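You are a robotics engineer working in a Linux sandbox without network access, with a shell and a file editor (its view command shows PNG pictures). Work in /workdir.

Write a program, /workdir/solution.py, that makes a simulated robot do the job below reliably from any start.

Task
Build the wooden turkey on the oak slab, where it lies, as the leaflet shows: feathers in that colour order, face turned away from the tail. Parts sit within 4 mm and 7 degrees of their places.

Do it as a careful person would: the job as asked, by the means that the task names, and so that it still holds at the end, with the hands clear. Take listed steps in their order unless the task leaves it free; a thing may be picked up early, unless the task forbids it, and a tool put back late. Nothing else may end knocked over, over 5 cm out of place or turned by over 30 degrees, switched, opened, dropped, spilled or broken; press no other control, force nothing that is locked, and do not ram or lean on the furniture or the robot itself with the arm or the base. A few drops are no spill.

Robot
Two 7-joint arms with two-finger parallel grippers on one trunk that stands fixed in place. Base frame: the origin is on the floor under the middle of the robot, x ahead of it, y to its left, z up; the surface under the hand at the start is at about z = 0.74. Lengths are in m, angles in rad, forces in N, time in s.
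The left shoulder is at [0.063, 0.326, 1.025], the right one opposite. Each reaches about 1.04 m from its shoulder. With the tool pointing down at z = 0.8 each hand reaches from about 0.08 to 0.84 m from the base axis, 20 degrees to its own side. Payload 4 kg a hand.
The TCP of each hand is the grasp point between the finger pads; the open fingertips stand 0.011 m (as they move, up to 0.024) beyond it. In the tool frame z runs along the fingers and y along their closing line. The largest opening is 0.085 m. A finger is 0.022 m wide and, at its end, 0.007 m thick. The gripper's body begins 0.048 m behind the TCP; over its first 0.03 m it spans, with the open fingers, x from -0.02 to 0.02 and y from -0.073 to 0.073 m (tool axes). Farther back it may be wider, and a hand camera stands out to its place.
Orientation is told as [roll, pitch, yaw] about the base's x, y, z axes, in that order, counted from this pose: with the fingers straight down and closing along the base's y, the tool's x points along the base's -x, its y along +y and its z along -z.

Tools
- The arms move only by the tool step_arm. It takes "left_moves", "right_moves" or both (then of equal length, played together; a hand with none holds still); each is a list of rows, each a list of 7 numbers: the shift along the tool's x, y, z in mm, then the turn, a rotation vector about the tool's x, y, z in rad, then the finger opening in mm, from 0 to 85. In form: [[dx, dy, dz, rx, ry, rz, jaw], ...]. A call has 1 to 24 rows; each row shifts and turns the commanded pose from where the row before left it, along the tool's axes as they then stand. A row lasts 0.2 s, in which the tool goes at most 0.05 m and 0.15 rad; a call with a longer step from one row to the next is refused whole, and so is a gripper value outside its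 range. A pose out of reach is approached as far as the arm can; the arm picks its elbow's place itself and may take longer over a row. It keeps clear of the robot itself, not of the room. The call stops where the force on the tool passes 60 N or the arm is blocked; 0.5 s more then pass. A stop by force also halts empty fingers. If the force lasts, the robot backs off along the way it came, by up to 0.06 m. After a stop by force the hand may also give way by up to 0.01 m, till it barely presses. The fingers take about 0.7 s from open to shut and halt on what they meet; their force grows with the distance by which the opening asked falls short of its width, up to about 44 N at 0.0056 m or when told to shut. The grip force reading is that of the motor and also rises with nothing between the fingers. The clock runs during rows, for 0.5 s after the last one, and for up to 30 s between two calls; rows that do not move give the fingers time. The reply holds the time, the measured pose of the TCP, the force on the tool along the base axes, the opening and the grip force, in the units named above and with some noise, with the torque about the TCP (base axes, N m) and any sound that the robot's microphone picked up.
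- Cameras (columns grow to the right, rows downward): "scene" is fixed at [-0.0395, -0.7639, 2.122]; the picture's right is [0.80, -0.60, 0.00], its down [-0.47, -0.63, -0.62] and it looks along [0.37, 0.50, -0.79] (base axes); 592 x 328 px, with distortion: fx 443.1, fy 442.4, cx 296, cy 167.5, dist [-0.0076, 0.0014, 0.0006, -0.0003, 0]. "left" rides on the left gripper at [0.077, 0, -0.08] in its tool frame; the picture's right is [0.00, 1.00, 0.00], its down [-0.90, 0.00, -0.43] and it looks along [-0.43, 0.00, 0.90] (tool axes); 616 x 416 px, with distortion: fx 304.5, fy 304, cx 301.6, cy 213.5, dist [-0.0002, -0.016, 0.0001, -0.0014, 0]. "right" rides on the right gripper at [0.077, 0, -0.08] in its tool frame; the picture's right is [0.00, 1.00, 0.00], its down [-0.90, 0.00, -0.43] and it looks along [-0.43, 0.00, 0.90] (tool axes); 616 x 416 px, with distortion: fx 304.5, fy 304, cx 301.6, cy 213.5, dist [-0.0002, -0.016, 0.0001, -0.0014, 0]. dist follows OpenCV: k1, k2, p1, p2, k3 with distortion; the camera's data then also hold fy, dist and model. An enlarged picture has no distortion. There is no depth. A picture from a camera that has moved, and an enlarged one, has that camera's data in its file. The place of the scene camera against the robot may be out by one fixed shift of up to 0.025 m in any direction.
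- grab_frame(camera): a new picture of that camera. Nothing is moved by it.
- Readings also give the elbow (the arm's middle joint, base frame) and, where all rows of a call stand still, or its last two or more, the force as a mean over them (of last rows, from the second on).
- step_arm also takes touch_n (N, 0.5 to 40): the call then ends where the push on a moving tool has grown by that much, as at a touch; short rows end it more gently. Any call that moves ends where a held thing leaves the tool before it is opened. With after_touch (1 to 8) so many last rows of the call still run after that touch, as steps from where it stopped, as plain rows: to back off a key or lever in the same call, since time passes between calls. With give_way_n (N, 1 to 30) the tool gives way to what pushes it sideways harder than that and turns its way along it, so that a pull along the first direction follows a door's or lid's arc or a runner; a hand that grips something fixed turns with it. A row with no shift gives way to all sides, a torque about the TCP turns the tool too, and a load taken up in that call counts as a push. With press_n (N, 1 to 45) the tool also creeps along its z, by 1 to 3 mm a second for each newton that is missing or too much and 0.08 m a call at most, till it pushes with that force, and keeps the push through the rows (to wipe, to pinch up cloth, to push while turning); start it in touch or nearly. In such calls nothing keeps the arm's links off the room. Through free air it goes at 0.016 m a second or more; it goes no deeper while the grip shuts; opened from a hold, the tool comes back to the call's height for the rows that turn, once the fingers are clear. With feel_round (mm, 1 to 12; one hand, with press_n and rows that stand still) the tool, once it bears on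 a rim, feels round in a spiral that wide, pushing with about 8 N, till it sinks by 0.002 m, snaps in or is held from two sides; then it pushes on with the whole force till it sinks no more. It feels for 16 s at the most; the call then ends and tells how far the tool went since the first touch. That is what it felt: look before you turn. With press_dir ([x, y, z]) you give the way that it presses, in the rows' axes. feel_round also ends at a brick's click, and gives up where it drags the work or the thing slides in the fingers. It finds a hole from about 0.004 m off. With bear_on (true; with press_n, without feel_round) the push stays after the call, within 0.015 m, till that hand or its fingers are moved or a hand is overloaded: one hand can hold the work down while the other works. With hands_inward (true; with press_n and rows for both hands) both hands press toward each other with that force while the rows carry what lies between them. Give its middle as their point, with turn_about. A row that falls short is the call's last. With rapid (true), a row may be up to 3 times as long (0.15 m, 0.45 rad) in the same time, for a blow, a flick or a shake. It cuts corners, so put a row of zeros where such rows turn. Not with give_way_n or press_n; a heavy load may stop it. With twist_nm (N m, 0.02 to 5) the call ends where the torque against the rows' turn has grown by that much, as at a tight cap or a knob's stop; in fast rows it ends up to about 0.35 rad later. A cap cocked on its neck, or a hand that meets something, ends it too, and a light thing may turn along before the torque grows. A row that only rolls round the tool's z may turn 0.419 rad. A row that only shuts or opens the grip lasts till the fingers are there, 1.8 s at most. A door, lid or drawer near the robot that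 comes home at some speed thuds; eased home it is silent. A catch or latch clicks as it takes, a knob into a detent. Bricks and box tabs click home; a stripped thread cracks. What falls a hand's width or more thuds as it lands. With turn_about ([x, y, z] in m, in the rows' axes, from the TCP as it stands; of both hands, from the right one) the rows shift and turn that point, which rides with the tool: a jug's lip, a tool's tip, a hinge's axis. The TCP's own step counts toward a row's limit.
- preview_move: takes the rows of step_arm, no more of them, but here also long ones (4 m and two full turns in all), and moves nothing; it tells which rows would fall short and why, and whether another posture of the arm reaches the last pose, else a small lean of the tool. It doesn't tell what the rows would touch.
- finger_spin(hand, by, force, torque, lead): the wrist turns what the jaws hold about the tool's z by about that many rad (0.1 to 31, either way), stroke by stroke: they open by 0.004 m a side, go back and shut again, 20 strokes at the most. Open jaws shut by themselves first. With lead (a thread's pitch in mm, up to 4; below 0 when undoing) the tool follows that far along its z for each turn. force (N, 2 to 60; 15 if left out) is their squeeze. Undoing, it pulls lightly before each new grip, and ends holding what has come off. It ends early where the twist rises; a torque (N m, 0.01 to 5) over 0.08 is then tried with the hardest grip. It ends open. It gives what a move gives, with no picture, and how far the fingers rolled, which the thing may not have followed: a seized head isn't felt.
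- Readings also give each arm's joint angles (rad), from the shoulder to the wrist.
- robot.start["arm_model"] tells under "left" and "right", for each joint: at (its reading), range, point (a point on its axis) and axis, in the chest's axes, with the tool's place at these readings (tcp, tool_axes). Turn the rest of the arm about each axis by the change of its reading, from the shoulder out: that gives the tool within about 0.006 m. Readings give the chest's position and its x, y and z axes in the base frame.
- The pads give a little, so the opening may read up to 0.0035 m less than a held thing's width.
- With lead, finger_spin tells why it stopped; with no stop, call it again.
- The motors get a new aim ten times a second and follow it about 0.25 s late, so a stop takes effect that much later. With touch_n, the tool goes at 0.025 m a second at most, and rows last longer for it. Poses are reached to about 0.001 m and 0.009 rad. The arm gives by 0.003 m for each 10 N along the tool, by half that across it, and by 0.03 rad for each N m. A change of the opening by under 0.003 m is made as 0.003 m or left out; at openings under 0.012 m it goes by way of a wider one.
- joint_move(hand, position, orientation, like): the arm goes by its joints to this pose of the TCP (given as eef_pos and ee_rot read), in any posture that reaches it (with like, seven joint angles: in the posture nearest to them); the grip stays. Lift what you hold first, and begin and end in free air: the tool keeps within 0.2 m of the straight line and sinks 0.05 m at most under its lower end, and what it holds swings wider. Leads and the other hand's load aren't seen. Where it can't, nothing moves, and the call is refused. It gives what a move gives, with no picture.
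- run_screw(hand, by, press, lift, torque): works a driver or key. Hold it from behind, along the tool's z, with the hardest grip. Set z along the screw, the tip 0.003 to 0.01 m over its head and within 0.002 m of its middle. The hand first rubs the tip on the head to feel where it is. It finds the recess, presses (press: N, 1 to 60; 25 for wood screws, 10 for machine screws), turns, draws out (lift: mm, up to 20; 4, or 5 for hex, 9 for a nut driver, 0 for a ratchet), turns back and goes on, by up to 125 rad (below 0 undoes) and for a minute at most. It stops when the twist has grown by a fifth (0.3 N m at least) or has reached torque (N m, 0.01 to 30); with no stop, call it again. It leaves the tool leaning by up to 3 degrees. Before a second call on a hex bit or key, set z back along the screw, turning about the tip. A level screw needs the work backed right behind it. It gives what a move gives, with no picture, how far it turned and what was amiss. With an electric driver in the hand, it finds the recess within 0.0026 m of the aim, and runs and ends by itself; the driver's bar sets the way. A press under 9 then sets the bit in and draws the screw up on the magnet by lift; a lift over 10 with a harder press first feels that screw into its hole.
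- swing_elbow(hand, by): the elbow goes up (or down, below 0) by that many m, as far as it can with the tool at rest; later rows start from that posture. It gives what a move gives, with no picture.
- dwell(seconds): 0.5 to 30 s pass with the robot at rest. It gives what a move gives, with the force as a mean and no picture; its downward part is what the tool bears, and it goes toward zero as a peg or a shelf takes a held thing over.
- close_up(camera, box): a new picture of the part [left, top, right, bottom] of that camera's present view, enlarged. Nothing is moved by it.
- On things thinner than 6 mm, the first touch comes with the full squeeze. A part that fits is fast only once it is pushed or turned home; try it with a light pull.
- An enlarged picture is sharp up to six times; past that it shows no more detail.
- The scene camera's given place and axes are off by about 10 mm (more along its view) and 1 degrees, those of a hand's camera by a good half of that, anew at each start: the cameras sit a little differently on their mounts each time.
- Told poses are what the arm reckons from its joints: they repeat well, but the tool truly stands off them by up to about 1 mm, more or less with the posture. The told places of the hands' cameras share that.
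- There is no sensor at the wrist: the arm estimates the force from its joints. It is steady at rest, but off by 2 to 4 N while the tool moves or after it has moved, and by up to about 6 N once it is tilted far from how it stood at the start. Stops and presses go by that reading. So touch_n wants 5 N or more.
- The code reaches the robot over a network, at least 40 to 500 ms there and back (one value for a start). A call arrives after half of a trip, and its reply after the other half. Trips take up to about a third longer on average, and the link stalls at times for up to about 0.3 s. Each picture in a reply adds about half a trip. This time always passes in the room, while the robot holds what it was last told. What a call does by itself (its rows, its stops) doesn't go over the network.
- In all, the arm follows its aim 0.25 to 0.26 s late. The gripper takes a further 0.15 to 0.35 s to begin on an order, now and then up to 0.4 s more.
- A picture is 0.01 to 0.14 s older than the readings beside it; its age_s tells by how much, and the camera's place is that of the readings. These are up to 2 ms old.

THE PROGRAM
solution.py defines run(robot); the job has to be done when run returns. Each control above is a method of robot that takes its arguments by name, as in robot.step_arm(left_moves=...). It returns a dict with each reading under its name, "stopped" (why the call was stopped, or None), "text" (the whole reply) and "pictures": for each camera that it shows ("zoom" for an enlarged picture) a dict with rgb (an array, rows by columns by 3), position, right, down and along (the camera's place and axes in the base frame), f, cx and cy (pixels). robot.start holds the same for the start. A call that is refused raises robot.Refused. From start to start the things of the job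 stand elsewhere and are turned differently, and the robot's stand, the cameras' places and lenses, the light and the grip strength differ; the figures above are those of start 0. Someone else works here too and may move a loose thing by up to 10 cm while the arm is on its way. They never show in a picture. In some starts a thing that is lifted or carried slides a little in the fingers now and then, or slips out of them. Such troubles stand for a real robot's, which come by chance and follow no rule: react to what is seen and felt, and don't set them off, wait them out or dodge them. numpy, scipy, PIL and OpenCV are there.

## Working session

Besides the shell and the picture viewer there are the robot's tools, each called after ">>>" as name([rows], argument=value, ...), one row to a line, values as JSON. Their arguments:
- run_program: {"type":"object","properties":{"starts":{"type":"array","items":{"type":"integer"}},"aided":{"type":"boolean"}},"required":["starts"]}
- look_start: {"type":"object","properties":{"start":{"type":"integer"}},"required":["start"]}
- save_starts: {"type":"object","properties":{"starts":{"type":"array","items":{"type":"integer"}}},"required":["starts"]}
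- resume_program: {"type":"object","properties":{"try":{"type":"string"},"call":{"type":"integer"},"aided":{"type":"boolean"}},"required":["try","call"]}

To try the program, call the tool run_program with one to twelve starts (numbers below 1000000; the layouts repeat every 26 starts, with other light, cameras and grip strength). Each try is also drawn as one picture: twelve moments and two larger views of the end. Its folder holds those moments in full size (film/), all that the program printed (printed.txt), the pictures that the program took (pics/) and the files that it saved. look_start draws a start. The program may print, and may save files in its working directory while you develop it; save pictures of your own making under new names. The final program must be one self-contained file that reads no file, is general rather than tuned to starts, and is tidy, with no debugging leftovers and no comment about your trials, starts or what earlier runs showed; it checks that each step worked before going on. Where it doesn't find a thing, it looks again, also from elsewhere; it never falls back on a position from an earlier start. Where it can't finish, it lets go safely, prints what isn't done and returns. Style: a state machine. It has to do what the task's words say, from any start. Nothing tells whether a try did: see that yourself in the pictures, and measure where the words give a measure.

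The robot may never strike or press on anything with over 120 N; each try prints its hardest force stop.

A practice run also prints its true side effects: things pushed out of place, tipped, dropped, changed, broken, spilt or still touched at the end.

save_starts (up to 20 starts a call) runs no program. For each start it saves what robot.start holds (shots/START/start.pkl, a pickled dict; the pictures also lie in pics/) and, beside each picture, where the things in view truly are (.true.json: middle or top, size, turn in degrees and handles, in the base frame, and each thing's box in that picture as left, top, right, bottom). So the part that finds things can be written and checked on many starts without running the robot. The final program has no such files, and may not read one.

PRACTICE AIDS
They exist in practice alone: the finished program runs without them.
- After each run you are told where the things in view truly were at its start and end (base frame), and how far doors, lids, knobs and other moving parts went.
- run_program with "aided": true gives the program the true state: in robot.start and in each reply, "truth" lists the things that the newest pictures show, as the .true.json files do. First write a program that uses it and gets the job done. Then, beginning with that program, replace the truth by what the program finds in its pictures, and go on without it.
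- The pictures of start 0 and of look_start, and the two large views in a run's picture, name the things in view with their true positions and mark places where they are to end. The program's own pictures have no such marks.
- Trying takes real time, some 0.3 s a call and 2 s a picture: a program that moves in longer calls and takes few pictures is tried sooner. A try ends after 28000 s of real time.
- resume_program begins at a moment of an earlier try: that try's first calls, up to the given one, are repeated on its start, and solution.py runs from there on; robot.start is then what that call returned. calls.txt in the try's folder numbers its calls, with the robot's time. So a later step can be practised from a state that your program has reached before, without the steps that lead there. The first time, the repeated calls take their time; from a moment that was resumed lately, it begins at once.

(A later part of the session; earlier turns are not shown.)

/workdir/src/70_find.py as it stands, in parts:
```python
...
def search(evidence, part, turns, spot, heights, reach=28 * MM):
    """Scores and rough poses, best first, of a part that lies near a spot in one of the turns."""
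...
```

```bash
cd /workdir && sed -n 298,326p src/50_world.py; cat dev/log.py dev/trace.py; ls runs/014_start8 runs/014_start8/film | head -40; cat runs/014_start8/printed.txt | head -20
```

```text
        for first in range(0, len(order), 12):
            batch = order[first:first + 12]
            for i, room in zip(batch, self.room(arm, joints[batch], [*things, *keep_clear, *self.unsure()],
                                                tools[batch])):
                if room >= 18 * MM:
                    yield tools[i], joints[i], cost[i]

    def wariness(self, part, grasp):
        """The cost of a grasp's being like those that have failed on this part."""
        return sum(8 for other, failed in self.mishaps
                   if other is part and (np.array(gap(failed.tool, grasp.tool)) < (10 * MM, 25 * DEG)).all())

    def ways(self, arm, part, where, grasps, outward, gaps, placing):
        """The ways, best first, in which an arm can take a part from a pose or put it there.

        A path runs from the standoff behind the grasp, by the grasp, to where the part is clear.
        """
        things, ways = self.things(part), []
        options = [(grasp, where @ turn @ grasp.tool) for grasp in grasps for turn in part.kind.turns]
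        options = [(grasp, tool) for grasp, tool in options if tool[2, 2] < 0.2]
        if not options:
            return ways
        paths = np.array([[tool @ shift(z=-STANDOFF), tool, outward @ tool] for _, tool in options])
        joints, cost = arm.chain.follow(paths[:, ::-1] if placing else paths, arm.joints)
        joints = joints[:, ::-1] if placing else joints
        cost = cost + [grasp.cost + self.wariness(part, grasp) for grasp, _ in options]
        cost += tightness(link_room(arm, joints.reshape(-1, 7), things).reshape(-1, 3).min(1))
        widths = np.array([grasp.width for grasp, _ in options])
        for width in set(widths[np.isfinite(cost)]):


# ---- dev only
import pickle as _pk, time as _time
np.set_printoptions(precision=2,suppress=True,linewidth=170)
def tw(T): d=log6(T); return np.r_[d[:3]/MM,d[3:]/DEG]
def _pack(r):
    r=dict(r)
    if r.get('pictures'): r['pictures']={k:dict(p,rgb=cv2.imencode('.jpg',np.asarray(p['rgb']),[1,97,cv2.IMWRITE_JPEG_SAMPLING_FACTOR,cv2.IMWRITE_JPEG_SAMPLING_FACTOR_444])[1]) for k,p in r['pictures'].items()}
    return r
class Logged:
    def __init__(s,robot):
        s._r=robot; s.start=globals().get('START0') or robot.start; s.Refused=robot.Refused; s.f=open('log.pkl','wb'); s.n=0; s.t=robot.start.get('time_s',0); s.truth={}; s.put(('start',{},_pack(s.start))); s.see(robot.start)
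    def put(s,x): _pk.dump(x,s.f); s.f.flush()
    def see(s,r):
        for t in r.get('truth') or []: s.truth[t['name']]=t
    def __getattr__(s,name):
        def call(**kw):
            s.n+=1
            try: r=getattr(s._r,name)(**kw)
            except s.Refused as e:
                s.put((name,kw,{'refused':str(e)})); print('  refused',name,str(e)[:150]); raise
            s.t=r.get('time_s',s.t); s.see(r); s.put((name,kw,_pack(r))); return r
        return call


# ---- dev only: tracing
import traceback as _tb
STOP_AT=globals().get('STOP_AT'); VERB=globals().get('VERB',1)
_out=open('trace.txt','w')
def say(*a): print(*a,file=_out,flush=True)
def _state(b):
    w=b.world
    return dict(board=w.board and w.board.pose,slab=w.slab and w.slab.pose,leaflet=w.leaflet and w.leaflet.pose,parts=[(p.name,p.colour,p.pose,p.known,p.seated) for p in w.parts],
      part=w.parts.index(b.part) if b.part else None,arms=[(a.mount.pose,a.blue,a.load and w.parts.index(a.load),a.hold,a.grasp and (a.grasp.tool,a.grasp.width,a.grasp.cost),a.jaw,a.aim) for a in w.arms])
def _wrap(cls,name,before=None,after=None):
    f=getattr(cls,name)
    def g(s,*a,**k):
        if before: before(s,*a,**k)
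        r=f(s,*a,**k)
        if after: after(s,r,*a,**k)
        return r
    setattr(cls,name,g)
def _gd(g): return f'w{g.width} c{g.cost:.1f} at{g.tool[:3,3]/MM} z{g.tool[:3,2]}'
def run(robot):
    R=Logged(robot); b=Builder(R); w=b.world; t0=_time.time(); seen=Counter()
    if globals().get('RESTORE'): RESTORE(b); Builder.survey=lambda s:State[FIRST]
    def mark(*a): R.put(('mark',a,_state(b)))
    for st in State:
        if st is State.DONE: continue
        def before(s,st=st):
            say(f'[{R.n}|{R.t:.0f}s] {st.name} {s.part and s.part.name}'); mark(st.name); seen[st.name]+=1
            if STOP_AT and STOP_AT(s,st): raise KeyboardInterrupt
        _wrap(Builder,st.name.lower(),before)
    _wrap(Builder,'examine',lambda s,p,c,*a:mark('examine',p.name,c),lambda s,r,p,c,*a:say('   examine',p.name,c/MM,p.known,p.pose[2,:3]))
    _id=identify
    def ident(*a): r=_id(*a); say('     identify',round(r[1],2)); return r
    globals()['identify']=ident
    _wrap(Builder,'take',lambda s,way,tool:say('   take',way.arm.side,_gd(way.grasp),'dir',tool[:3,2],'corr',tw(inv(way.path[1])@tool),'open',way.opening),lambda s,r,way,tool:say('     opening',round(way.arm.opening,1),'F',way.arm.force,'err',tw(inv(tool)@way.arm.pose)))
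    def bh(s,arm,*a,**k): s._h=arm.hold; mark('see_hold',arm.side)
    _wrap(Builder,'see_hold',bh,lambda s,r,arm,views,*a,**k:say('   hold',r,round(support(views,arm.load,w.seen(),0.6)[0],2),'moved(tool axes)',tw(arm.hold@inv(s._h))))
    def aj(s,r,arm): say(f'   joint[{R.n}]',np.array(r),'tip',s.tip_error(),'rot',tw(inv(s.part.goal)@s.part.pose)[3:],'part',tw(inv(s.part.kind.alike(s._p,s.part.pose))@s.part.pose),'host',tw(inv(s._o)@s.part.host.pose)[:3]); mark('joint',arm.side,[t.pose for t in s.rig.told.values()])
    def bj(s,arm): s._p,s._o=s.part.pose,s.part.host.pose
    _wrap(Builder,'see_joint',bj,aj)
    def ap(s,r,arm,mm,*a,**k): say(f'   push {mm:.1f}',r,'tip',s.tip_error(),'F',(arm.force-s._f)@s.part.goal[:3,:3])
    def bp(s,arm,mm,*a,**k):
        if s.tip_error()[2]>0: s._f=arm.force; say('   before push: tip',s.tip_error())
    _wrap(Builder,'push',bp,ap)
    _wrap(Builder,'carry',None,lambda s,r:say('   place',s.way.arm.side,'dir',s.way.path[1][:3,2],'watch',unit(s.part.pose[:3,3]-s.way.arm.other.camera[:3,3])))
    _wrap(Rig,'park',lambda s,a,*k:say('   park',a.side))
    def tb(s,st,e):
        say('  TROUBLE',st.name,e if isinstance(e,Trouble) else _tb.format_exc())
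        if sum(s.troubles.values())>=globals().get('MAXT',3): raise KeyboardInterrupt
    _wrap(Builder,'troubled',tb)
    try: EXPERIMENT(b,R,mark) if 'EXPERIMENT' in globals() else b.run()
    except KeyboardInterrupt: pass
    except Exception: say(_tb.format_exc()); print(_tb.format_exc()[-400:])
    mark('end')
    print('seated',sum(p.seated for p in w.parts),'sim',round(R.t),'calls',R.n,'wall',round(_time.time()-t0),'cpu',round(_time.process_time()))
runs/014_start8:
calls.txt
film
film.png
log.pkl
pics
printed.txt
solution.py
trace.txt

runs/014_start8/film:
00_0s.png
01_24s.png
02_69s.png
03_101s.png
04_135s.png
05_181s.png
06_258s.png
07_330s.png
08_410s.png
09_509s.png
10_701s.png
11_798s.png
release: the red feather is not in its place
release: the body slipped out of the right hand
aim: the wing slipped out of the right hand
seated 11 sim 797 calls 473 wall 1173 cpu 164
```

```bash
cd /workdir && grep -n -B14 -A6 TROUBLE runs/014_start8/trace.txt | sed -E 's/ +/ /g; s/\[ /[/g; s/ \]/]/g' | cut -c1-190
```

```text
43- hold True 0.91 moved(tool axes) [-1.99 -0.76 -0.05 -0.51 0.59 1.31]
44-[88|198s] CARRY red feather
45- place right dir [0.01 0.71 -0.7] watch [0.8 -0.22 -0.55]
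46-[91|213s] AIM red feather
47- joint[93] [0.93 0.95] tip [-2.93 -0.8 25.82] rot [0.79 -0.37 0.99] part [-2.41 -0.7 4.28 0.7 -0.39 1.21] host [0.22 -0.66 -0.04]
48- joint[97] [0.92 0.94] tip [-0.21 -0.55 8.7] rot [-0.01 -0.08 0.94] part [-0.13 -0.37 -0.32 0.06 -0.04 0.72] host [-0.05 0.08 -0.02]
49- joint[101] [0.92 0.94] tip [-0.39 0.11 2.86] rot [0.35 0.21 0.03] part [-0.69 0.16 -0.92 0.33 0.43 0.08] host [0.02 0.48 -0.47]
50-[101|219s] INSERT red feather
51- before push: tip [0.14 0.42 2.12]
52- push 4.5 None tip [-0.08 -0.14 -5.43] F [1.3 1.31 -1.09]
53- push 20.5 None tip [0.37 -0.34 -19.03] F [-0.3 1.38 2.41]
54- joint[109] [0.93 0.94] tip [-0.59 0.41 -19.11] rot [0.28 -0.05 0.58] part [-0.65 0.98 -0.17 0.21 0.23 0.37] host [0.06 0.19 0.14]
55-[109|228s] RELEASE red feather
56- joint[114] [0.9 0.96] tip [-3.19 3.43 -18.67] rot [4.99 1.37 1.9] part [-2.02 3.18 1.29 4.51 1.4 1.22] host [0.37 -0.88 0.42]
57: TROUBLE RELEASE the red feather is not in its place
58-[114|233s] RECOVER red feather
59-[116|239s] CHECK_BOARD red feather
60- park left
61-[119|247s] CHOOSE red feather
62-[119|247s] LOCATE red feather
63- identify 0.87
--
186- hold True 0.9 moved(tool axes) [0.5 -0.25 -0.61 0.05 -0.34 0.06]
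187-[336|551s] CARRY body
188- place right dir [-0.01 0. -1.] watch [-0.34 -0.87 -0.36]
189-[340|564s] AIM body
190- joint[342] [0.82 0.9] tip [-0.7 0.43 22.61] rot [-0.62 0.3 0.06] part [-0.64 0.8 0.57 -0.44 0.21 0.01] host [-0.33 0.32 -0.19]
191- joint[346] [0.83 0.9] tip [-0.49 0.36 8.24] rot [0.12 0.45 0.14] part [0.08 -0.33 0. -0.08 -0. -0.01] host [0.13 -0.37 -0.02]
192- joint[350] [0.82 0.9] tip [0.83 0.01 4.19] rot [-0.28 -0.03 0.24] part [0.16 0.21 -0.11 0.03 0.04 0.09] host [0.02 0.26 0.1]
193-[350|572s] INSERT body
194- before push: tip [-0.27 0.39 1.4]
195- push 4.5 None tip [0.12 -0.4 -4.41] F [-0.8 0.5 0.4]
196- push 18.5 stopped in row 7 (right hand): the force on the tool changed by as much as was asked; the commanded pose now lies on the row's line, as far along as the tool got tip [1.7 1.07
197- hold True 0.75 moved(tool axes) [0.23 0.9 17.25 2.02 0.7 -0.1]
198- joint[358] [0.73 0.76] tip [0.97 -0.05 -16.71] rot [-1.23 -0.09 -0.29] part [-1.15 -1.49 -17.24 -1.99 0.58 0.01] host [-0.29 -0.11 -0.02]
199-[358|582s] RELEASE body
200: TROUBLE RELEASE the body slipped out of the right hand
201-[359|590s] RECOVER body
202-[360|592s] CHECK_BOARD body
203- park left
204-[363|599s] CHOOSE body
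205-[363|599s] LOCATE body
206- identify 0.91
--
249- joint[443] [0.92 0.9] tip [-0.05 0. -18.54] rot [-0.09 -0.19 -0.07] part [0.52 -0.57 -0.46 -0.01 -0.09 -0.04] host [0.43 0.74 -0.12]
250-[443|738s] RELEASE wing
251- joint[448] [0.9 0.9] tip [-0.41 0.66 -18.27] rot [3.35 0.45 -0.09] part [-0.68 0.94 0.25 3.51 0.61 -0.05] host [-0.51 0.2 0.14]
252-[448|743s] CHOOSE wing
253-[448|743s] PICK wing
254- take right w6 c1.2 at[0. -4.95 84.47] z[0. 0.26 -0.97] dir [0. 0.26 -0.97] corr [0.07 0.27 -1.47 -0.14 -0.01 0.36] open 30
255- opening 6.1 F [-1.2 -0.6 1.2] err [-0.46 0.36 -0.41 -0.01 0.13 -0.38]
256-[456|758s] DECIDE wing
257- hold True 0.93 moved(tool axes) [2.16 -0.41 2.64 -1.12 1.17 1.99]
258-[457|758s] CARRY wing
259- place right dir [-0.01 0.98 -0.18] watch [0.81 -0.22 -0.55]
260-[459|766s] AIM wing
261- hold True 0.95 moved(tool axes) [-6.9 -0.22 14.7 -3.33 -2.42 -3.8]
262- joint[461] [0.94 0.87] tip [-6.95 6.92 6.22] rot [2.39 4.29 3.6] part [-6.33 6.83 -15.75 2.75 4.54 3.68] host [0.3 -0.82 -0.18]
263: TROUBLE AIM the wing slipped out of the right hand
264-[463|772s] RECOVER wing
265-[464|775s] CHECK_BOARD wing
266- park left
267-[468|787s] CHOOSE wing
268-[468|787s] LOCATE wing
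269- identify 0.9
270- examine wing [639.84 -153.37 764.31] True [-0.86 0.48 0.16]
271-[473|797s] CHOOSE wing
272-[473|797s] PICK wing
273: TROUBLE PICK no way to bring the wing to its place
```

```bash
cd /workdir && cat /tmp/c.py; python3 /tmp/c.py 014_start8 101 115 2>&1 | cut -c1-220; python3 /tmp/c.py 014_start8 353 361 2>&1 | cut -c1-220; python3 /tmp/c.py 014_start8 452 465 2>&1 | cut -c1-220
```

```text
from lib import *
d,a,b=sys.argv[1],int(sys.argv[2]),int(sys.argv[3]); L=[x for x in read_log(d) if x[0]!='mark']
for k in range(a,b+1):
    n,kw,r=L[k]
    if n in('close_up','grab_frame') or 'refused' in r: print(k,n,r.get('refused','')); continue
    s='left' if 'left_moves' in kw or kw.get('hand')=='left' else 'right'
    print(k,n,s,len(kw.get(s+'_moves') or []),np.array(r[s+'_eef_pos'])*1000,'F',r[s+'_force'],'open',round(r[s+'_opening']*1000,1),'grip',r[s+'_grip_force'],r['stopped'],[l for l in r['text'].split('\n') if 'sound' in l or 'heard' in l])
Traceback (most recent call last):
  File "/tmp/c.py", line 1, in <module>
    from lib import *
ModuleNotFoundError: No module named 'lib'
Traceback (most recent call last):
  File "/tmp/c.py", line 1, in <module>
    from lib import *
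ModuleNotFoundError: No module named 'lib'
Traceback (most recent call last):
  File "/tmp/c.py", line 1, in <module>
    from lib import *
ModuleNotFoundError: No module named 'lib'
```

```bash
cd /workdir && cp /tmp/c.py dev/c.py; cat py; for a in "101 115" "353 361" "452 465"; do ./py dev/c.py 014_start8 $a 2>&1 | cut -c1-260; echo; done
```

```text
#!/bin/bash
PYTHONPATH=/workdir/dev:$PYTHONPATH exec python3 "$@"
101 close_up 
102 step_arm right 3 [ 630.  -156.   897.4] F [-1.5, 0.4, 0.8] open 6.1 grip 39.1 None []
103 step_arm right 2 [ 629.8 -155.   897.2] F [-1.7, 0.6, 0.9] open 6.1 grip 39.8 None []
104 step_arm right 2 [ 631.1 -155.1  897.3] F [-2.5, 0.5, 0.2] open 6.1 grip 40.2 None []
105 step_arm right 2 [ 630.6 -155.2  897.4] F [-2.0, -0.1, 0.1] open 6.1 grip 39.3 None []
106 step_arm right 6 [ 630.2 -148.6  893.7] F [-0.7, 1.5, 0.7] open 6.1 grip 38.9 None []
107 step_arm right 7 [ 630.5 -137.   886.6] F [-2.3, -1.5, 2.5] open 6.1 grip 39.0 None []
108 close_up 
109 close_up 
110 step_arm right 2 [ 630.4 -136.9  886.6] F [-2.1, -1.8, 2.8] open 6.1 grip 39.0 None []
111 step_arm right 1 [ 629.7 -136.5  886.1] F [-1.5, 0.3, 0.5] open 20.1 grip 0.1 None []
112 step_arm right 6 [ 629.8 -175.   925.4] F [-2.5, 2.3, 1.2] open 20.1 grip 0.1 None []
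113 close_up 
114 close_up 
115 step_arm right 1 [ 629.8 -175.3  925.4] F [-2.5, 2.2, 1.2] open 29.9 grip 0.1 None []

353 step_arm right 2 [557.6 -25.7 857. ] F [-1.1, -0.2, 0.6] open 81.9 grip 40.6 None []
354 step_arm right 2 [557.6 -24.7 856.6] F [-0.2, -1.8, 0.3] open 81.9 grip 39.9 None []
355 step_arm right 6 [558.  -25.5 850.8] F [-1.0, -1.3, 0.7] open 81.9 grip 40.0 None []
356 step_arm right 7 [558.9 -25.  855.7] F [-2.6, -2.7, 8.5] open 70.0 grip 19.3 stopped in row 7 (right hand): the force on the tool changed by as much as was asked; the commanded pose now lies on the row's line, as far along as the tool got []
357 close_up 
358 close_up 
359 step_arm right 2 [565.9 -25.9 882.1] F [-1.4, -8.7, 45.3] open 0.0 grip 31.5 None []
360 step_arm right 6 [557.7 -25.3 892.3] F [-0.8, -1.0, 0.5] open 0.0 grip 32.3 stopped in row 5 (right hand): the held thing left the tool; the commanded pose is now the measured one []
361 step_arm left 12 [ 400.3  549.8 1030. ] F [-0.6, -0.7, 0.7] open 20.1 grip 0.1 None []

452 step_arm right 2 [ 642.6 -274.9  871.2] F [-0.6, -0.6, 1.1] open 29.9 grip 0.0 None []
453 step_arm right 8 [ 642.9 -265.2  838.7] F [-1.3, -1.0, 1.3] open 29.9 grip 0.1 None []
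454 step_arm right 3 [ 643.6 -265.6  833.7] F [-2.0, -1.0, 2.0] open 29.9 grip 0.0 None []
455 step_arm right 1 [ 643.7 -265.6  833.5] F [-1.2, -0.6, 1.2] open 6.1 grip 39.2 None []
456 step_arm right 5 [ 643.3 -265.4  877.3] F [-0.8, -1.6, 0.6] open 6.1 grip 38.8 None []
457 close_up 
458 step_arm right 16 [ 568.1 -165.4  870.3] F [-2.5, 1.3, 1.7] open 5.4 grip 38.2 None []
459 step_arm left 10 [466.8 -17.5 950.8] F [-3.0, 1.9, 0.4] open 50.0 grip 0.0 None []
460 close_up 
461 close_up 
462 step_arm right 4 [ 569.  -166.7  873.7] F [-1.6, 1.6, 2.1] open 5.1 grip 38.0 None []
463 step_arm right 2 [ 569.  -168.1  875.2] F [-3.0, 0.8, 0.9] open 0.0 grip 33.1 stopped in row 2 (right hand): the held thing left the tool; the commanded pose is now the measured one []
464 step_arm right 6 [ 572.  -222.6  882.4] F [-3.3, 0.9, 0.8] open 0.0 grip 33.4 None []
465 step_arm left 24 [ 462.4  504.5 1035. ] F [-1.8, -1.5, 3.1] open 50.0 grip 0.0 None []
```

```bash
cd /workdir && ls runs/014_start8/pics | tail -8; cat dev/opt.py; cat dev/see.py | head -40
```

```text
515_right.json
515_right.png
517_right.json
517_right.png
518_zoom.json
518_zoom.png
520_zoom.json
520_zoom.png
"""opt.py run call: the picks for the part at that call, and the plan"""
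from lib import *
d,c=sys.argv[1],int(sys.argv[2]); w,V,S=replay(d,c,'PICK')
p=next(p for p in w.parts if not p.seated); print(p.name,p.pose[2,:3],p.centre)
def gd(g): return f'w{g.width} c{g.cost:.1f} at{g.tool[:3,3]/MM} z{g.tool[:3,2]} y{g.tool[:3,1]}'
t=time.time(); P=w.picks(p); print(len(P),round(time.time()-t,1)); seen=Counter()
for x in P:
    k=(round(x.grasp.width/6),x.grasp in p.kind.grasps); seen[k]+=1
    if seen[k]<2: print(' ',x.arm.side,round(x.cost,1),gd(x.grasp),x.opening,k[1])
t=time.time(); h,n=w.plan(p,P); print('plan',round(time.time()-t,1),h.arm.side,round(h.cost,1),gd(h.grasp),'->',gd(n.take.grasp) if isinstance(n,Meeting) else 'direct')
"""see.py run:call[,call] ... : draws the views of these calls with the world as of the next mark"""
from lib import *
ims=[]
for arg in sys.argv[1:]:
    d,cs=arg.split(':')
    for c in map(int,cs.split(',')):
        w,V,S=replay(d,c); v=V[c]; p=w.parts[S['part']] if S['part'] is not None else None
        for k,m in marks(d):
            if k[0]=='joint' and np.allclose(m['parts'][S['part']][2],p.pose) and np.allclose(m['slab'],S['slab']):
                for T in k[2]:
                    if gap(T,v.told.pose)[0]<0.01: v.told.pose=T
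        if p is not None: p.known=True
        im=draw(v,w.seen(),scale=1.0); cv2.putText(im,f'{d} {c} {v.arm.side}',(5,15),0,0.5,(255,255,255)); ims.append(cv2.resize(im,(616,416)))
        if p is not None: print(d,c,support([v],p,w.seen(),0.6),v.tint(apply(p.pose,p.shape.core),w.seen(p)),p.colour)
while len(ims)%3 and len(ims)>3: ims.append(ims[0]*0)
cv2.imwrite('/workdir/v/a.png',np.vstack([np.hstack(ims[i:i+3]) for i in range(0,len(ims),3)]))
```

View /workdir/runs/014_start8/film.png

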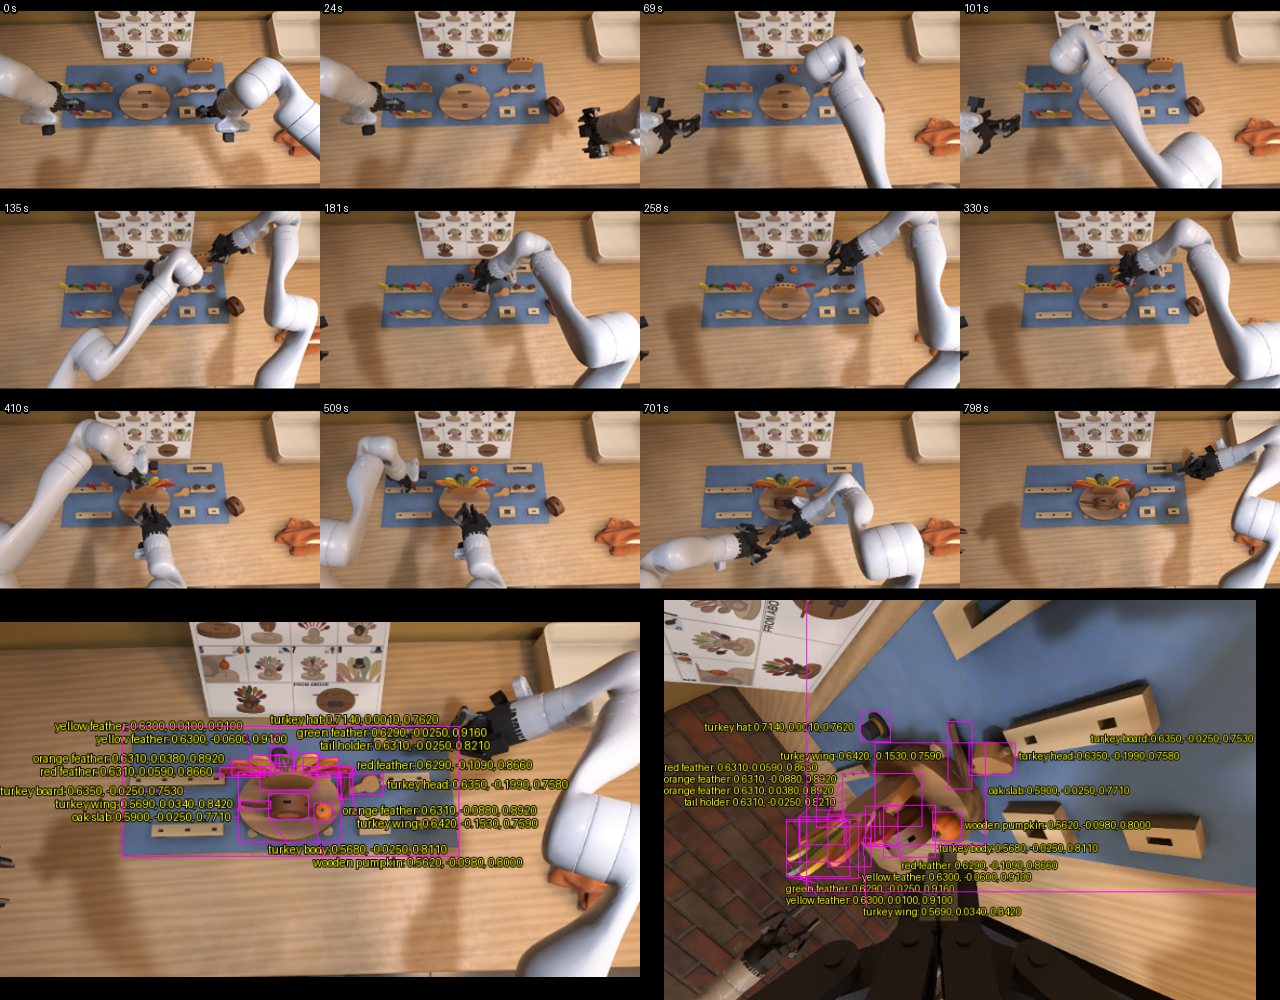

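```bash
cd /workdir && python3 -c "
import cv2,numpy as np
a=[cv2.resize(cv2.imread(f'runs/014_start8/pics/{n}_zoom.png'),(616,416)) for n in (518,520)]
cv2.imwrite('v/a.png',np.hstack(a))"; ./py dev/opt.py 014_start8 473 2>&1 | tail -8
```

```text
0 1.4
Traceback (most recent call last):
  File "/workdir/dev/opt.py", line 10, in <module>
    t=time.time(); h,n=w.plan(p,P); print('plan',round(time.time()-t,1),h.arm.side,round(h.cost,1),gd(h.grasp),'->',gd(n.take.grasp) if isinstance(n,Meeting) else 'direct')
                       ~~~~~~^^^^^
  File "/workdir/src/50_world.py", line 407, in plan
    raise Trouble(f"no way to bring the {part.name} to its place")
lib.Trouble: no way to bring the wing to its place
```

View /workdir/v/a.png

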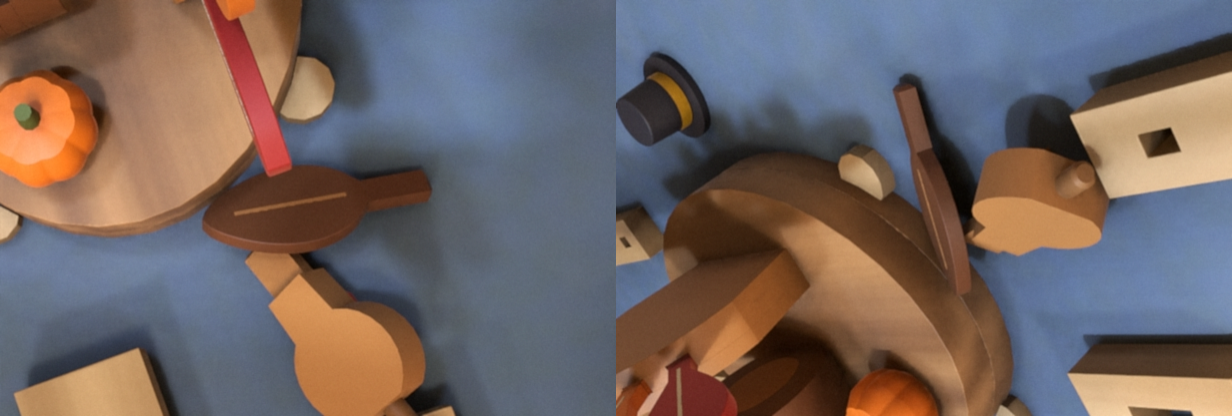

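```bash
cd /workdir && cat > dev/slides.py <<'E'
import re,glob,sys,numpy as np
for f in sorted(glob.glob('/workdir/runs/*/trace.txt')):
    if f.split('/')[-2][:3]<sys.argv[1]: continue
    out=[];st=''
    for l in open(f):
        if l.startswith('['): st=l.strip()
        m=re.search(r'moved\(tool axes\) \[(.*?)\]',l)
        if m:
            v=np.array(m.group(1).split(),float)
            if np.linalg.norm(v[:3])>6: out.append(f'   {st} {v.round(0)}')
        if 'slipped' in l: out.append(f'   {st} {l.strip()}')
    print(f.split('/')[-2],st); 
    for o in out: print(o)
E
python3 dev/slides.py 008
```

```text
009_start1 [41|93s] PICK tail
009_start10 [46|123s] PICK tail
009_start13 [79|189s] PICK tail
009_start17 [46|122s] PICK tail
009_start19 [33|70s] PICK tail
009_start2 [33|76s] PICK tail
009_start22 [37|96s] PICK tail
009_start3 [17|40s] RECOVER None
009_start6 [33|84s] PICK tail
010_start1 
011_start0 [90|229s] RECOVER red feather
011_start4 [79|177s] RECOVER red feather
011_start5 [82|190s] RECOVER red feather
012_start11 [709|825s] AIM red feather
012_start7 [793|1080s] LOCATE red feather
012_start8 [1044|1251s] INSERT red feather
012_start9 [1041|1344s] INSERT red feather
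013_start1 [492|892s] CHECK_BOARD head
   [489|882s] DECIDE head [ 6.  2. -2.  1.  5. 14.]
   [490|882s] HAND_OVER head TROUBLE HAND_OVER the head slipped out of the right hand
013_start12 [698|1191s] LOCATE orange feather
013_start4 [349|577s] PICK body
   [333|544s] PICK body TROUBLE PICK the body slipped out of the left hand
013_start8 [433|692s] PICK body
   [60|161s] AIM tail [-3.  0.  8.  1. 14. -0.]
   [100|212s] AIM tail [ 5.  0. -7.  0. -8. -0.]
014_start26 [680|1214s] HAND_OVER head
   [235|427s] AIM yellow feather [ 0.  0. 19. -2. -1. -2.]
   [598|1066s] DECIDE wing [-20.  -1.  19.  -3.  14.  -2.]
   [600|1069s] AIM wing [ 24.   3. -13.   3. -14.   3.]
   [671|1189s] HAND_OVER head [  1.   3. -10.  -0.  32.  -3.]
   [679|1214s] DECIDE head [  9.  -3. -11.  -9.  -2.   2.]
014_start27 [636|1060s] INSPECT None
014_start28 [572|842s] INSPECT None
   [494|711s] DECIDE head [  8.  -1.  -0.  -4. -12.   3.]
014_start32 [636|1304s] INSPECT None
   [68|214s] DECIDE tail [-18.  -3.   3.  -3.  20.   0.]
   [69|214s] HAND_OVER tail [ 18.   0.   3.   0. -20.   0.]
014_start4 [663|1188s] INSPECT None
   [305|495s] PICK body TROUBLE PICK the body slipped out of the left hand
014_start43 [599|987s] INSPECT None
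014_start48 [613|942s] INSPECT None
   [538|805s] DECIDE head [ 1.  6.  2.  8.  0. -7.]
014_start8 [473|797s] PICK wing
   [350|572s] INSERT body [ 0.  1. 17.  2.  1. -0.]
   [358|582s] RELEASE body TROUBLE RELEASE the body slipped out of the right hand
   [459|766s] AIM wing [-7. -0. 15. -3. -2. -4.]
   [459|766s] AIM wing TROUBLE AIM the wing slipped out of the right hand
```

```bash
cd /workdir && for r in 4 26 27 32; do echo == $r; grep -n -B7 -A3 TROUBLE runs/014_start$r/trace.txt | sed -E 's/ +/ /g; s/\[ /[/g; s/ \]/]/g' | cut -c1-170; done
```

```text
== 4
167-[300|489s] RELEASE red feather
168- joint[305] [0.91 0.87] tip [0.38 -0.34 -18.24] rot [-2.68 -0.14 -0.1] part [-1.47 -1.4 -0.85 -2.21 -0.12 1.2] host [0.15 -0.88 0.1]
169-[305|495s] CHOOSE red feather
170-[305|495s] PICK body
171- park right
172- take left w83 c0.7 at[-9. -11.45 72.83] z[0. 0.5 -0.87] dir [0.31 0.39 -0.87] corr [1.67 -1.1 -0.65 -0.21 -2.58 -1.31] open 107
173- opening 81.5 F [-2. 3.1 6.6] err [-0.77 1.36 -2.74 0.32 0.01 0.1]
174: TROUBLE PICK the body slipped out of the left hand
175-[316|527s] RECOVER body
176-[317|529s] CHECK_BOARD body
177-[319|533s] CHOOSE body
--
347- before push: tip [-0.38 -0.29 1.97]
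348- push 4.5 None tip [0.37 -0.2 -4.63] F [-1.01 0.69 -0.89]
349- push 13.5 None tip [1.09 -0.51 -10.54] F [-0.66 0.41 5.6]
350- hold True 0.67 moved(tool axes) [-0.23 -0.01 0.1 0.15 0.75 -0.02]
351- joint[619] [0.63 0.55] tip [0.54 -0. -11.39] rot [-0.39 -1.54 0.] part [0.12 0.08 -0.1 0.03 -0.5 0.] host [0.17 0.15 0.76]
352-[619|1088s] RELEASE hat
353- joint[624] [0.64 0.54] tip [8.82 -0.37 -13.25] rot [-0.65 -0.46 0.] part [1.16 -0.24 0.14 0.04 0.44 -0.] host [-7.4 1.18 2.15]
354: TROUBLE RELEASE the hat is not in its place
355-[624|1098s] RECOVER hat
356-[624|1098s] CHECK_BOARD hat
357- park right
== 26
179- push 20.5 None tip [-0.23 -0.05 -18.61] F [-0.23 -0.29 5.48]
180- joint[326] [0.95 0.92] tip [-0.31 0.2 -18.66] rot [0.18 0.08 -0.17] part [-0.01 0.53 -0.35 0.07 0.02 -0.13] host [-0.01 -0.03 -0.43]
181-[326|548s] RELEASE red feather
182- joint[331] [0.95 0.9] tip [-0.25 -0.54 -18.43] rot [-2.54 -0.36 -0.5] part [-0.02 -0.85 -0.43 -2.72 -0.23 -0.17] host [-0.59 -0.63 -0.13]
183-[331|554s] CHOOSE red feather
184-[331|554s] PICK body
185- take right w83 c4.7 at[-1.89 -11. 72.05] z[1. 0. -0.] dir [-0.26 0.01 -0.96] corr [0.1 -0.29 -0.22 0.55 0.31 0.07] open 107
186: TROUBLE PICK the fingers met something on the way to the body
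187-[336|568s] RECOVER body
188-[338|574s] CHECK_BOARD body
189-[340|578s] CHOOSE body
--
195- examine body [644.5 -237.7 808.11] False [0.96 0.26 -0.04]
196- park right
197- identify 0.85
198- examine body [583.95 -284.19 778.11] True [0.97 0.24 -0.03]
199-[364|651s] CHOOSE body
200-[364|651s] PICK body
201- take right w83 c4.7 at[1.89 11. 72.05] z[-1. -0. -0.] dir [-0.24 -0.01 -0.97] corr [-0.21 0.77 -0.08 0.35 0.94 0.57] open 107
202: TROUBLE PICK the fingers shut to 0.0 mm on the body
203-[373|677s] RECOVER body
204-[374|680s] CHECK_BOARD body
205-[376|682s] CHOOSE body
--
314-[583|1050s] AIM wing
315- joint[585] [0.9 0.84] tip [2.45 1.68 6.55] rot [-0.06 -0.34 -0.28] part [0.05 0.04 0.26 -0.27 -0.51 -0.37] host [-0.02 -0.07 0.08]
316- joint[589] [0.93 0.84] tip [-0.36 0.92 9.34] rot [0.58 0.3 0.49] part [-0.5 0.57 -0.02 0.28 0.44 0.37] host [-0.27 0.46 -0.02]
317- joint[593] [0.93 0.86] tip [0.84 -0.58 4.43] rot [0.27 -0.16 0.09] part [0.29 0.7 -0.04 0.1 -0.06 0.05] host [0.09 0.03 0.24]
318-[593|1057s] INSERT wing
319- before push: tip [0.2 -1.05 1.64]
320- push 4.5 None tip [1.39 1.08 0.64] F [-1.93 1.73 8.4]
321: TROUBLE INSERT the wing does not go in
322-[597|1063s] RECOVER wing
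323-[598|1066s] DECIDE wing
324- hold True 0.8 moved(tool axes) [-19.65 -0.93 19.37 -2.7 13.93 -2.36]
--
371-[671|1189s] HAND_OVER head
372- hold True 0.52 moved(tool axes) [0.53 3. -9.55 -0.07 31.6 -2.82]
373-[679|1214s] DECIDE head
374- hold True 0.58 moved(tool axes) [8.55 -3.16 -11.32 -9.37 -2.36 2.24]
375-[680|1214s] HAND_OVER head
376- park left
377- hold False 0.44 moved(tool axes) [0. 0. 0. 0. 0. 0.]
378: TROUBLE HAND_OVER the head is not clearly seen in the hand
== 27
270- opening 36.0 F [2.3 0.2 -0.2] err [-0.71 0.47 0.07 -0.05 -0.09 -0.12]
271-[505|769s] DECIDE wing
272- hold True 0.95 moved(tool axes) [-0.5 2.28 0.09 0.5 -0.22 0.68]
273-[506|769s] CARRY wing
274- park left
275- park left
276- park left
277: TROUBLE CARRY no free way for the right arm
278-[509|784s] RECOVER wing
279-[509|784s] DECIDE wing
280- hold True 0.98 moved(tool axes) [-0.1 0.55 0.12 2.27 0.03 0.46]
281-[510|784s] CARRY wing
282- park left
283- park left
284: TROUBLE CARRY no free way for the right arm
285-[512|804s] RECOVER wing
286-[512|804s] DECIDE wing
287- hold True 0.97 moved(tool axes) [-0.2 0.02 0.23 0.21 -0. -0.03]
--
299- joint[535] [0.91 0.93] tip [-0.31 0.3 -18.55] rot [0.1 0.31 -0.04] part [-0.19 0.52 -0.08 0.42 0.07 0.07] host [-0.04 -0.36 0.32]
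300-[535|850s] RELEASE wing
301- joint[540] [0.92 0.93] tip [-0.34 0.33 -18.49] rot [-1.99 0.13 0.18] part [0.26 -0.28 0.02 -2.31 -0.33 0.19] host [0.16 -0.32 0.13]
302-[540|856s] CHOOSE wing
303-[540|856s] PICK head
304- park left
305- take right w42 c13.7 at[9.63 15.63 40.49] z[-0.55 -0.67 0.49] dir [0.55 0.32 -0.77] corr [-0.76 0.26 -0.51 -0.23 0.16 -0.12] open 66
306: TROUBLE PICK the fingers shut to 22.4 mm on the head
307-[549|892s] RECOVER head
308-[551|897s] CHECK_BOARD head
309-[554|905s] CHOOSE head
== 32
286- push 20.0 None tip [-0.36 0.05 -18.75] F [0.3 -0.53 -0.42]
287- joint[532] [0.9 0.88] tip [-0.54 0.15 -18.79] rot [-0.55 -0.44 -0.03] part [0.11 -0.4 -0.56 -0.03 0.1 -0.28] host [0.2 -0.51 0.18]
288-[532|1059s] RELEASE wing
289- joint[537] [0.89 0.91] tip [-0.17 0.54 -19.19] rot [-1.97 -0.78 -0.03] part [0.57 0.42 -1.03 -1.16 -0.53 0.26] host [0.14 -0.2 -0.37]
290-[537|1066s] CHOOSE wing
291-[537|1066s] PICK head
292- take right w21 c11.5 at[24.68 -8.04 20.8] z[-0.92 0.35 0.17] dir [-0.06 0.4 -0.92] corr [1.57 -0.91 -1.09 0.59 -1.07 0.12] open 33
293: TROUBLE PICK the fingers shut to 0.0 mm on the head
294-[544|1084s] RECOVER head
295-[545|1086s] CHECK_BOARD head
296-[547|1091s] CHOOSE head
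297-[547|1091s] LOCATE head
298- park right
299- park left
300- park right
301: TROUBLE LOCATE the arms cannot get out of each other's way
302-[548|1112s] RECOVER head
303-[549|1122s] CHECK_BOARD head
304-[551|1125s] CHOOSE head
```

```bash
cd /workdir && cat src/30_vision.py; cat dev/lib.py | head -70
```

```text
# ---------------------------------------------------------------- fitting models to pictures

EDGE_CONTRAST = 0.025


class View:
    """One picture. The camera's true pose is the told one, corrected by its mount's error."""

    def __init__(self, picture, told, mount, blockers=(), blue=0.0):
        self.rgb = np.asarray(picture["rgb"])
        self.image = cv2.GaussianBlur(np.log(self.rgb.astype(np.float32) + 20), (0, 0), 0.8)
        self.focal = np.array([picture["f"], picture.get("fy", picture["f"])])
        self.middle = np.array([picture["cx"], picture["cy"]]) - 0.5
        self.lens = picture.get("dist")
        self.told, self.mount, self.blockers, self.blue = told, mount, list(blockers), blue

    @property
    def camera(self):
        return self.told.pose @ self.mount.pose

    def project(self, points):
        local = apply(inv(self.camera), points)
        flat = local[..., :2] / np.maximum(local[..., 2:], 1e-3)
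        if self.lens is not None:
            k1, k2, p1, p2 = self.lens[:4]
            x, y = np.clip(flat[..., 0], -1.1, 1.1), np.clip(flat[..., 1], -0.8, 0.8)
            r = x * x + y * y
            grow = k1 * r + k2 * r * r
            flat = flat + np.stack([x * grow + 2 * p1 * x * y + p2 * (r + 2 * x * x),
                                    y * grow + 2 * p2 * x * y + p1 * (r + 2 * y * y)], -1)
        return flat * self.focal + self.middle

    def rays(self, pixels):
        """The directions in which the pixels look."""
        return unit(np.c_[(pixels - self.middle) / self.focal, np.ones(len(pixels))]) @ self.camera[:3, :3].T

    @cached_property
    def colours(self):
        """For each pixel: log red/green, log green/blue and log brightness, less those of the blue board."""
        rgb = cv2.GaussianBlur(self.rgb.astype(np.float32), (0, 0), 1.0) + 8
        return np.log(np.dstack([rgb[..., 0] / rgb[..., 1], rgb[..., 1] / rgb[..., 2], rgb.mean(2)])) - np.float32(self.blue)

    def colours_at(self, points):
        pixels = np.round(self.project(points)).astype(int)
        return self.colours[pixels[..., 1], pixels[..., 0]]

    def inside(self, pixels, border=2):
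        return ((pixels > border) & (pixels < np.array(self.rgb.shape[1::-1]) - 1 - border)).all(-1)

    def shows(self, points, things):
        """Which of the points lie in the picture and are hidden neither by the things nor by the robot."""
        out = self.inside(self.project(points), 4)
        out[out] = ~hidden(self.camera[:3, 3], points[out], [*things, *self.blockers])
        return out

    def explained(self, things, printed):
        """The pixels that show the robot, one of the printed things, or an edge of one of the things."""
        mask = np.zeros(self.rgb.shape[:2], np.uint8)
        for thing in [*printed, *self.blockers]:
            for solid in thing.shape.solids:
                corners = apply(thing.pose, solid.corners)
                corners = corners[apply(inv(self.camera), corners)[:, 2] > 0.02]
                if len(corners) > 2:
                    cv2.fillConvexPoly(mask, cv2.convexHull(np.round(self.project(corners)).astype(np.int32)), 1)
        for thing in things:
            points, ways = self.outline(thing, things)
            ends = points[:, None] + ways[:, None] * thing.shape.spacing * np.array([[-0.6], [0.6]])
            cv2.polylines(mask, np.round(self.project(ends)).astype(np.int32), False, 1, 2)
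        return mask

    def tint(self, points, things):
        """The middle colour of those of the points that the picture shows, or None."""
        points = points[self.shows(points, things)]
        return np.median(self.colours_at(points), axis=0) if len(points) > 8 else None

    def outline(self, thing, others=()):
        """Points on the edges of a thing that this picture shows, and the edges' directions."""
        rows = thing.shape.outline(apply(inv(thing.pose), self.camera[:3, 3]))
        points, ways = apply(thing.pose, rows[:, :3]), rows[:, 3:6] @ thing.pose[:3, :3].T
        keep = self.shows(points, [other for other in dict.fromkeys(others) if other is not thing])
        return points[keep], ways[keep]


def sample(image, pixels):
    pixels = pixels.astype(np.float32)
    return cv2.remap(image, pixels[..., 0], pixels[..., 1], cv2.INTER_LINEAR, borderMode=cv2.BORDER_REPLICATE)


class Matches:
    """For each point of a thing's outline, the picture's edges that lie across from it."""

    def __init__(self, view, thing, points, ways, reach):
        self.view, self.thing, self.points, self.ways = view, thing, points, ways
        camera = view.camera
        self.pixels = view.project(points)
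        along = unit(view.project(points + 0.1 * MM * ways) - self.pixels)
        self.across = along[:, ::-1] * (1, -1)
        local = apply(inv(camera), points)
        self.scale = view.focal[0] / local[:, 2]
        slope = np.c_[self.across, -(self.across * local[:, :2]).sum(1) / local[:, 2]]
        self.slope = (slope * self.scale[:, None]) @ camera[:3, :3].T
        width = int(np.clip(reach * np.median(self.scale), 3, 70)) + 2
        steps = np.arange(-width, width + 1)
        lines = self.pixels[:, None] + steps[:, None] * self.across[:, None]
        profile = sum(sample(view.image, lines + side * along[:, None]) for side in (-1.5, 0, 1.5)) / 3
        change = np.linalg.norm(profile[:, 2:] - profile[:, :-2], axis=2) / 2
        left, mid, right = change[:, :-2], change[:, 1:-1], change[:, 2:]
        peak = (mid >= left) & (mid > right)
        place = steps[2:-2] + 0.5 * (left - right) / np.minimum(left - 2 * mid + right, -1e-9) * peak
        strength = peak * mid ** 3 / (mid ** 3 + EDGE_CONTRAST ** 3)
        order = np.argsort(-strength * (1 + mid) * np.exp(-(place / width) ** 2), axis=1)[:, :6]
        self.place = np.take_along_axis(place, order, 1)
        self.strength = np.take_along_axis(strength, order, 1)

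    def jacobian(self, frame_pose):
        turn = frame_pose[:3, :3]
        return np.hstack([self.slope @ turn, np.cross(self.points - frame_pose[:3, 3], self.slope) @ turn])

    def pull(self, moved, blur):
        """How far each point is drawn toward edges near it (pixels), and how firmly (0 to 1)."""
        width = np.maximum(blur * self.scale, 0.7)[:, None]
        off = self.place - moved[..., None]
        weight = self.strength * np.exp(-0.5 * (off / width) ** 2)
        total = weight.sum(-1)
        return (weight * off).sum(-1) / (total + 1e-9), total / (total + 0.15), weight.max(-1)


def match(views, things, others, reach):
    out = []
    for view, thing in product(views, things):
        points, ways = view.outline(thing, [*things, *others])
        if len(points) > 5:
            out.append(Matches(view, thing, points, ways, reach))
    return out


def refine(views, things, others=(), blurs=(2.0, 1.2, 0.7, 0.4, 0.25, 0.25)):
    """Moves every doubtful frame so that the things' edges fall on those in the pictures.

    blurs (mm) says, round by round, how far off an edge may be. Returns the information matrix's
    inverse for each frame.
    """
    frames = [*things, *(v.told for v in views), *(v.mount for v in views)]
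    frames = [f for f in dict.fromkeys(frames) if f.covariance is not None]
    slot = {f: slice(6 * i, 6 * i + 6) for i, f in enumerate(frames)}
    stiffness = block_diag(*(np.linalg.inv(f.covariance) for f in frames))
    for blur in np.array(blurs) * MM:
        found = match(views, things, others, 3 * blur)
        jacobians = []
        for m in found:
            rows = np.zeros((len(m.points), len(stiffness)))
            for frame, where, sign in ((m.thing, m.thing.pose, 1), (m.view.told, m.view.told.pose, -1),
                                       (m.view.mount, m.view.camera, -1)):
                if frame in slot:
                    rows[:, slot[frame]] = sign * m.jacobian(where)
            jacobians.append(rows)
        offset = np.concatenate([log6(inv(f.guess) @ f.pose) for f in frames])
        step = np.zeros(len(stiffness))
        for _ in range(4):
            normal, force = stiffness, -stiffness @ (offset + step)
            for m, rows in zip(found, jacobians):
                off, firm, _ = m.pull(rows @ step, blur)
                weight = firm / (1.0 + (np.maximum(0.3 * MM, blur) * m.scale) ** 2)
                normal = normal + rows.T @ (rows * weight[:, None])
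                force = force + rows.T @ (weight * off)
            step += np.linalg.solve(normal, force)
        for f in frames:
            f.pose = f.pose @ exp6(step[slot[f]])
    covariance = np.linalg.inv(normal)
    return {f: covariance[slot[f], slot[f]] for f in frames}


def support(views, thing, others=(), blur=0.4):
    """The share of a thing's outline that the pictures bear out, and the number of points tried."""
    found = match(views, [thing], others, 3 * blur * MM)
    if not found:
        return 0.0, 0
    hits = np.concatenate([m.pull(np.zeros(len(m.points)), blur * MM)[2] for m in found])
    return float(hits.mean()), len(hits)


def fit(views, things, others, reaches=(1.2, 3, 5), guesses=()):
    """Refines with ever wider searches for edges (mm), then from other guesses at the first thing's pose.

    Keeps the best result, and gives the share of each thing's outline that it bears out.
    """
    frames = [*things, *(view.told for view in views)]
    start, best = [frame.pose for frame in frames], (-np.inf, None)
    for reach, first in [(reach, start[0]) for reach in reaches] + [(2.5, guess) for guess in guesses]:
        for frame, where in zip(frames, [first, *start[1:]]):
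            frame.put(where, frame.covariance)
        refine(views, things, others, np.geomspace(reach, 0.3, 4 + int(reach)))
        shares, counts = np.array([support([view], thing, [*things, *others], 0.5)
                                   for view, thing in product(views, things)]).T
        merit = (shares - 0.45) @ np.sqrt(counts)
        if merit > best[0]:
            best = (merit + 0.15, [frame.pose for frame in frames])
        if (shares[counts > 25] > 0.82).all():
            break
    for frame, where in zip(frames, best[1]):
        frame.pose = where
    return [support(views, thing, [*things, *others], 0.5)[0] for thing in things]

import os,pickle,glob,json,time,sys
for _f in sorted(glob.glob('/workdir/src/*.py')): exec(compile(open(_f).read(),_f,'exec'))
np.set_printoptions(precision=2,suppress=True,linewidth=170)
sys.path.insert(0,'/workdir/dev')
from rect import tile
def load(f): return pickle.load(open(f,'rb'))
def tw(T): d=log6(T); return np.r_[d[:3]/MM,d[3:]/DEG]
def draw(view,things,others=(),scale=1.0,col=(0,255,0)):
    im=cv2.resize(view.rgb[:,:,::-1],None,fx=scale,fy=scale,interpolation=cv2.INTER_CUBIC)
    for t in things:
        p,w=view.outline(t,[*things,*others])
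        for u in (view.project(p)+0.5)*scale-0.5: cv2.circle(im,(int(u[0]*16),int(u[1]*16)),9,col,-1,cv2.LINE_AA,4)
    return im
def start_of(s): return load(f'/workdir/shots/{s}/start.pkl')
def truth_of(s):
    T={}
    for c in ['scene','left','right']:
        for t in json.load(open(f'/workdir/shots/{s}/pics/000_{c}.true.json'))['things']: T[(t['name'],tuple(t['centre']))]=t
    return list(T.values())
def read_log(d):
    out=[]; f=open(f'/workdir/runs/{d}/log.pkl','rb')
    while True:
        try: n,kw,r=pickle.load(f)
        except EOFError: break
        for p in (r.get('pictures') or {}).values(): p['rgb']=cv2.imdecode(p['rgb'],1)
        out.append((n,kw,r))
    return out
def data_views(d):
    """world after calibration, and the views by mark"""
    L=read_log(d); w=World(L[0][2]); rig=Rig(None,w); V={'calib':[rig.view(a,a.picture) for a in w.arms]}; key='calib'; truth={}
    for n,kw,r in L:
        for t in r.get('truth') or []: truth[t['name']]=t
        if n=='mark':
            if kw[0]=='calib':
                w.board,w.slab,w.leaflet=Thing(BOARD,kw[1]),Thing(SLAB,kw[1]),Thing(LEAFLET,kw[1]@LEAFLET_PLACE)
                for a,m in zip(w.arms,kw[2]): a.mount.put(m)
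            key=kw[0]
        elif n in('step_arm','joint_move') and 'refused' not in r:
            rig.note(r,w.left if 'left_moves' in kw or kw.get('hand')=='left' else w.right,None)
        elif n in('grab_frame','close_up'):
            a=w.left if kw['camera']=='left' else w.right; V.setdefault(key,[]).append(rig.view(a,list(r['pictures'].values())[0]))
    return w,V,truth
def marks(d):
    out=[]; f=open(f'/workdir/runs/{d}/log.pkl','rb')
    while True:
        try: n,kw,r=pickle.load(f)
        except EOFError: break
        if n=='mark': out.append((kw,r))
    return out
def restore(w,S):
    if S['board'] is None: return
    w.board,w.slab,w.leaflet=Thing(BOARD,S['board']),Thing(SLAB,S['slab']),Thing(LEAFLET,S['leaflet'])
    if S['parts']:
        w.parts=parts_in_order(w.slab,[p[1] for p in S['parts'][1:8]])
        for p,(n,c,X,k,s) in zip(w.parts,S['parts']): p.put(X); p.known=k; p.seated=s
    for a,(m,blue,load,hold,g,jaw,aim) in zip(w.arms,S['arms']):
        a.mount.put(m); a.blue=blue; a.load=None if load is None else w.parts[load]; a.hold=hold; a.grasp=g and Grasp(*g); a.jaw=jaw; a.aim=aim
def replay(d,call,state=None):
    """world as of the first mark at or after a call number, and the views so far as (call, view)"""
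    f=open(f'/workdir/runs/{d}/log.pkl','rb'); k=0; V=[]; rows=[]
    while True:
        try: n,kw,r=pickle.load(f)
        except EOFError: break
        if n=='start': w=World(dict(r,pictures={c:dict(p,rgb=cv2.imdecode(p['rgb'],1)) for c,p in r['pictures'].items()})); rig=Rig(None,w); continue
        if n=='mark':
            S=r
            if k>=call and state in(None,kw[0]): break
            continue
        k+=1
        if 'refused' in r: continue
```

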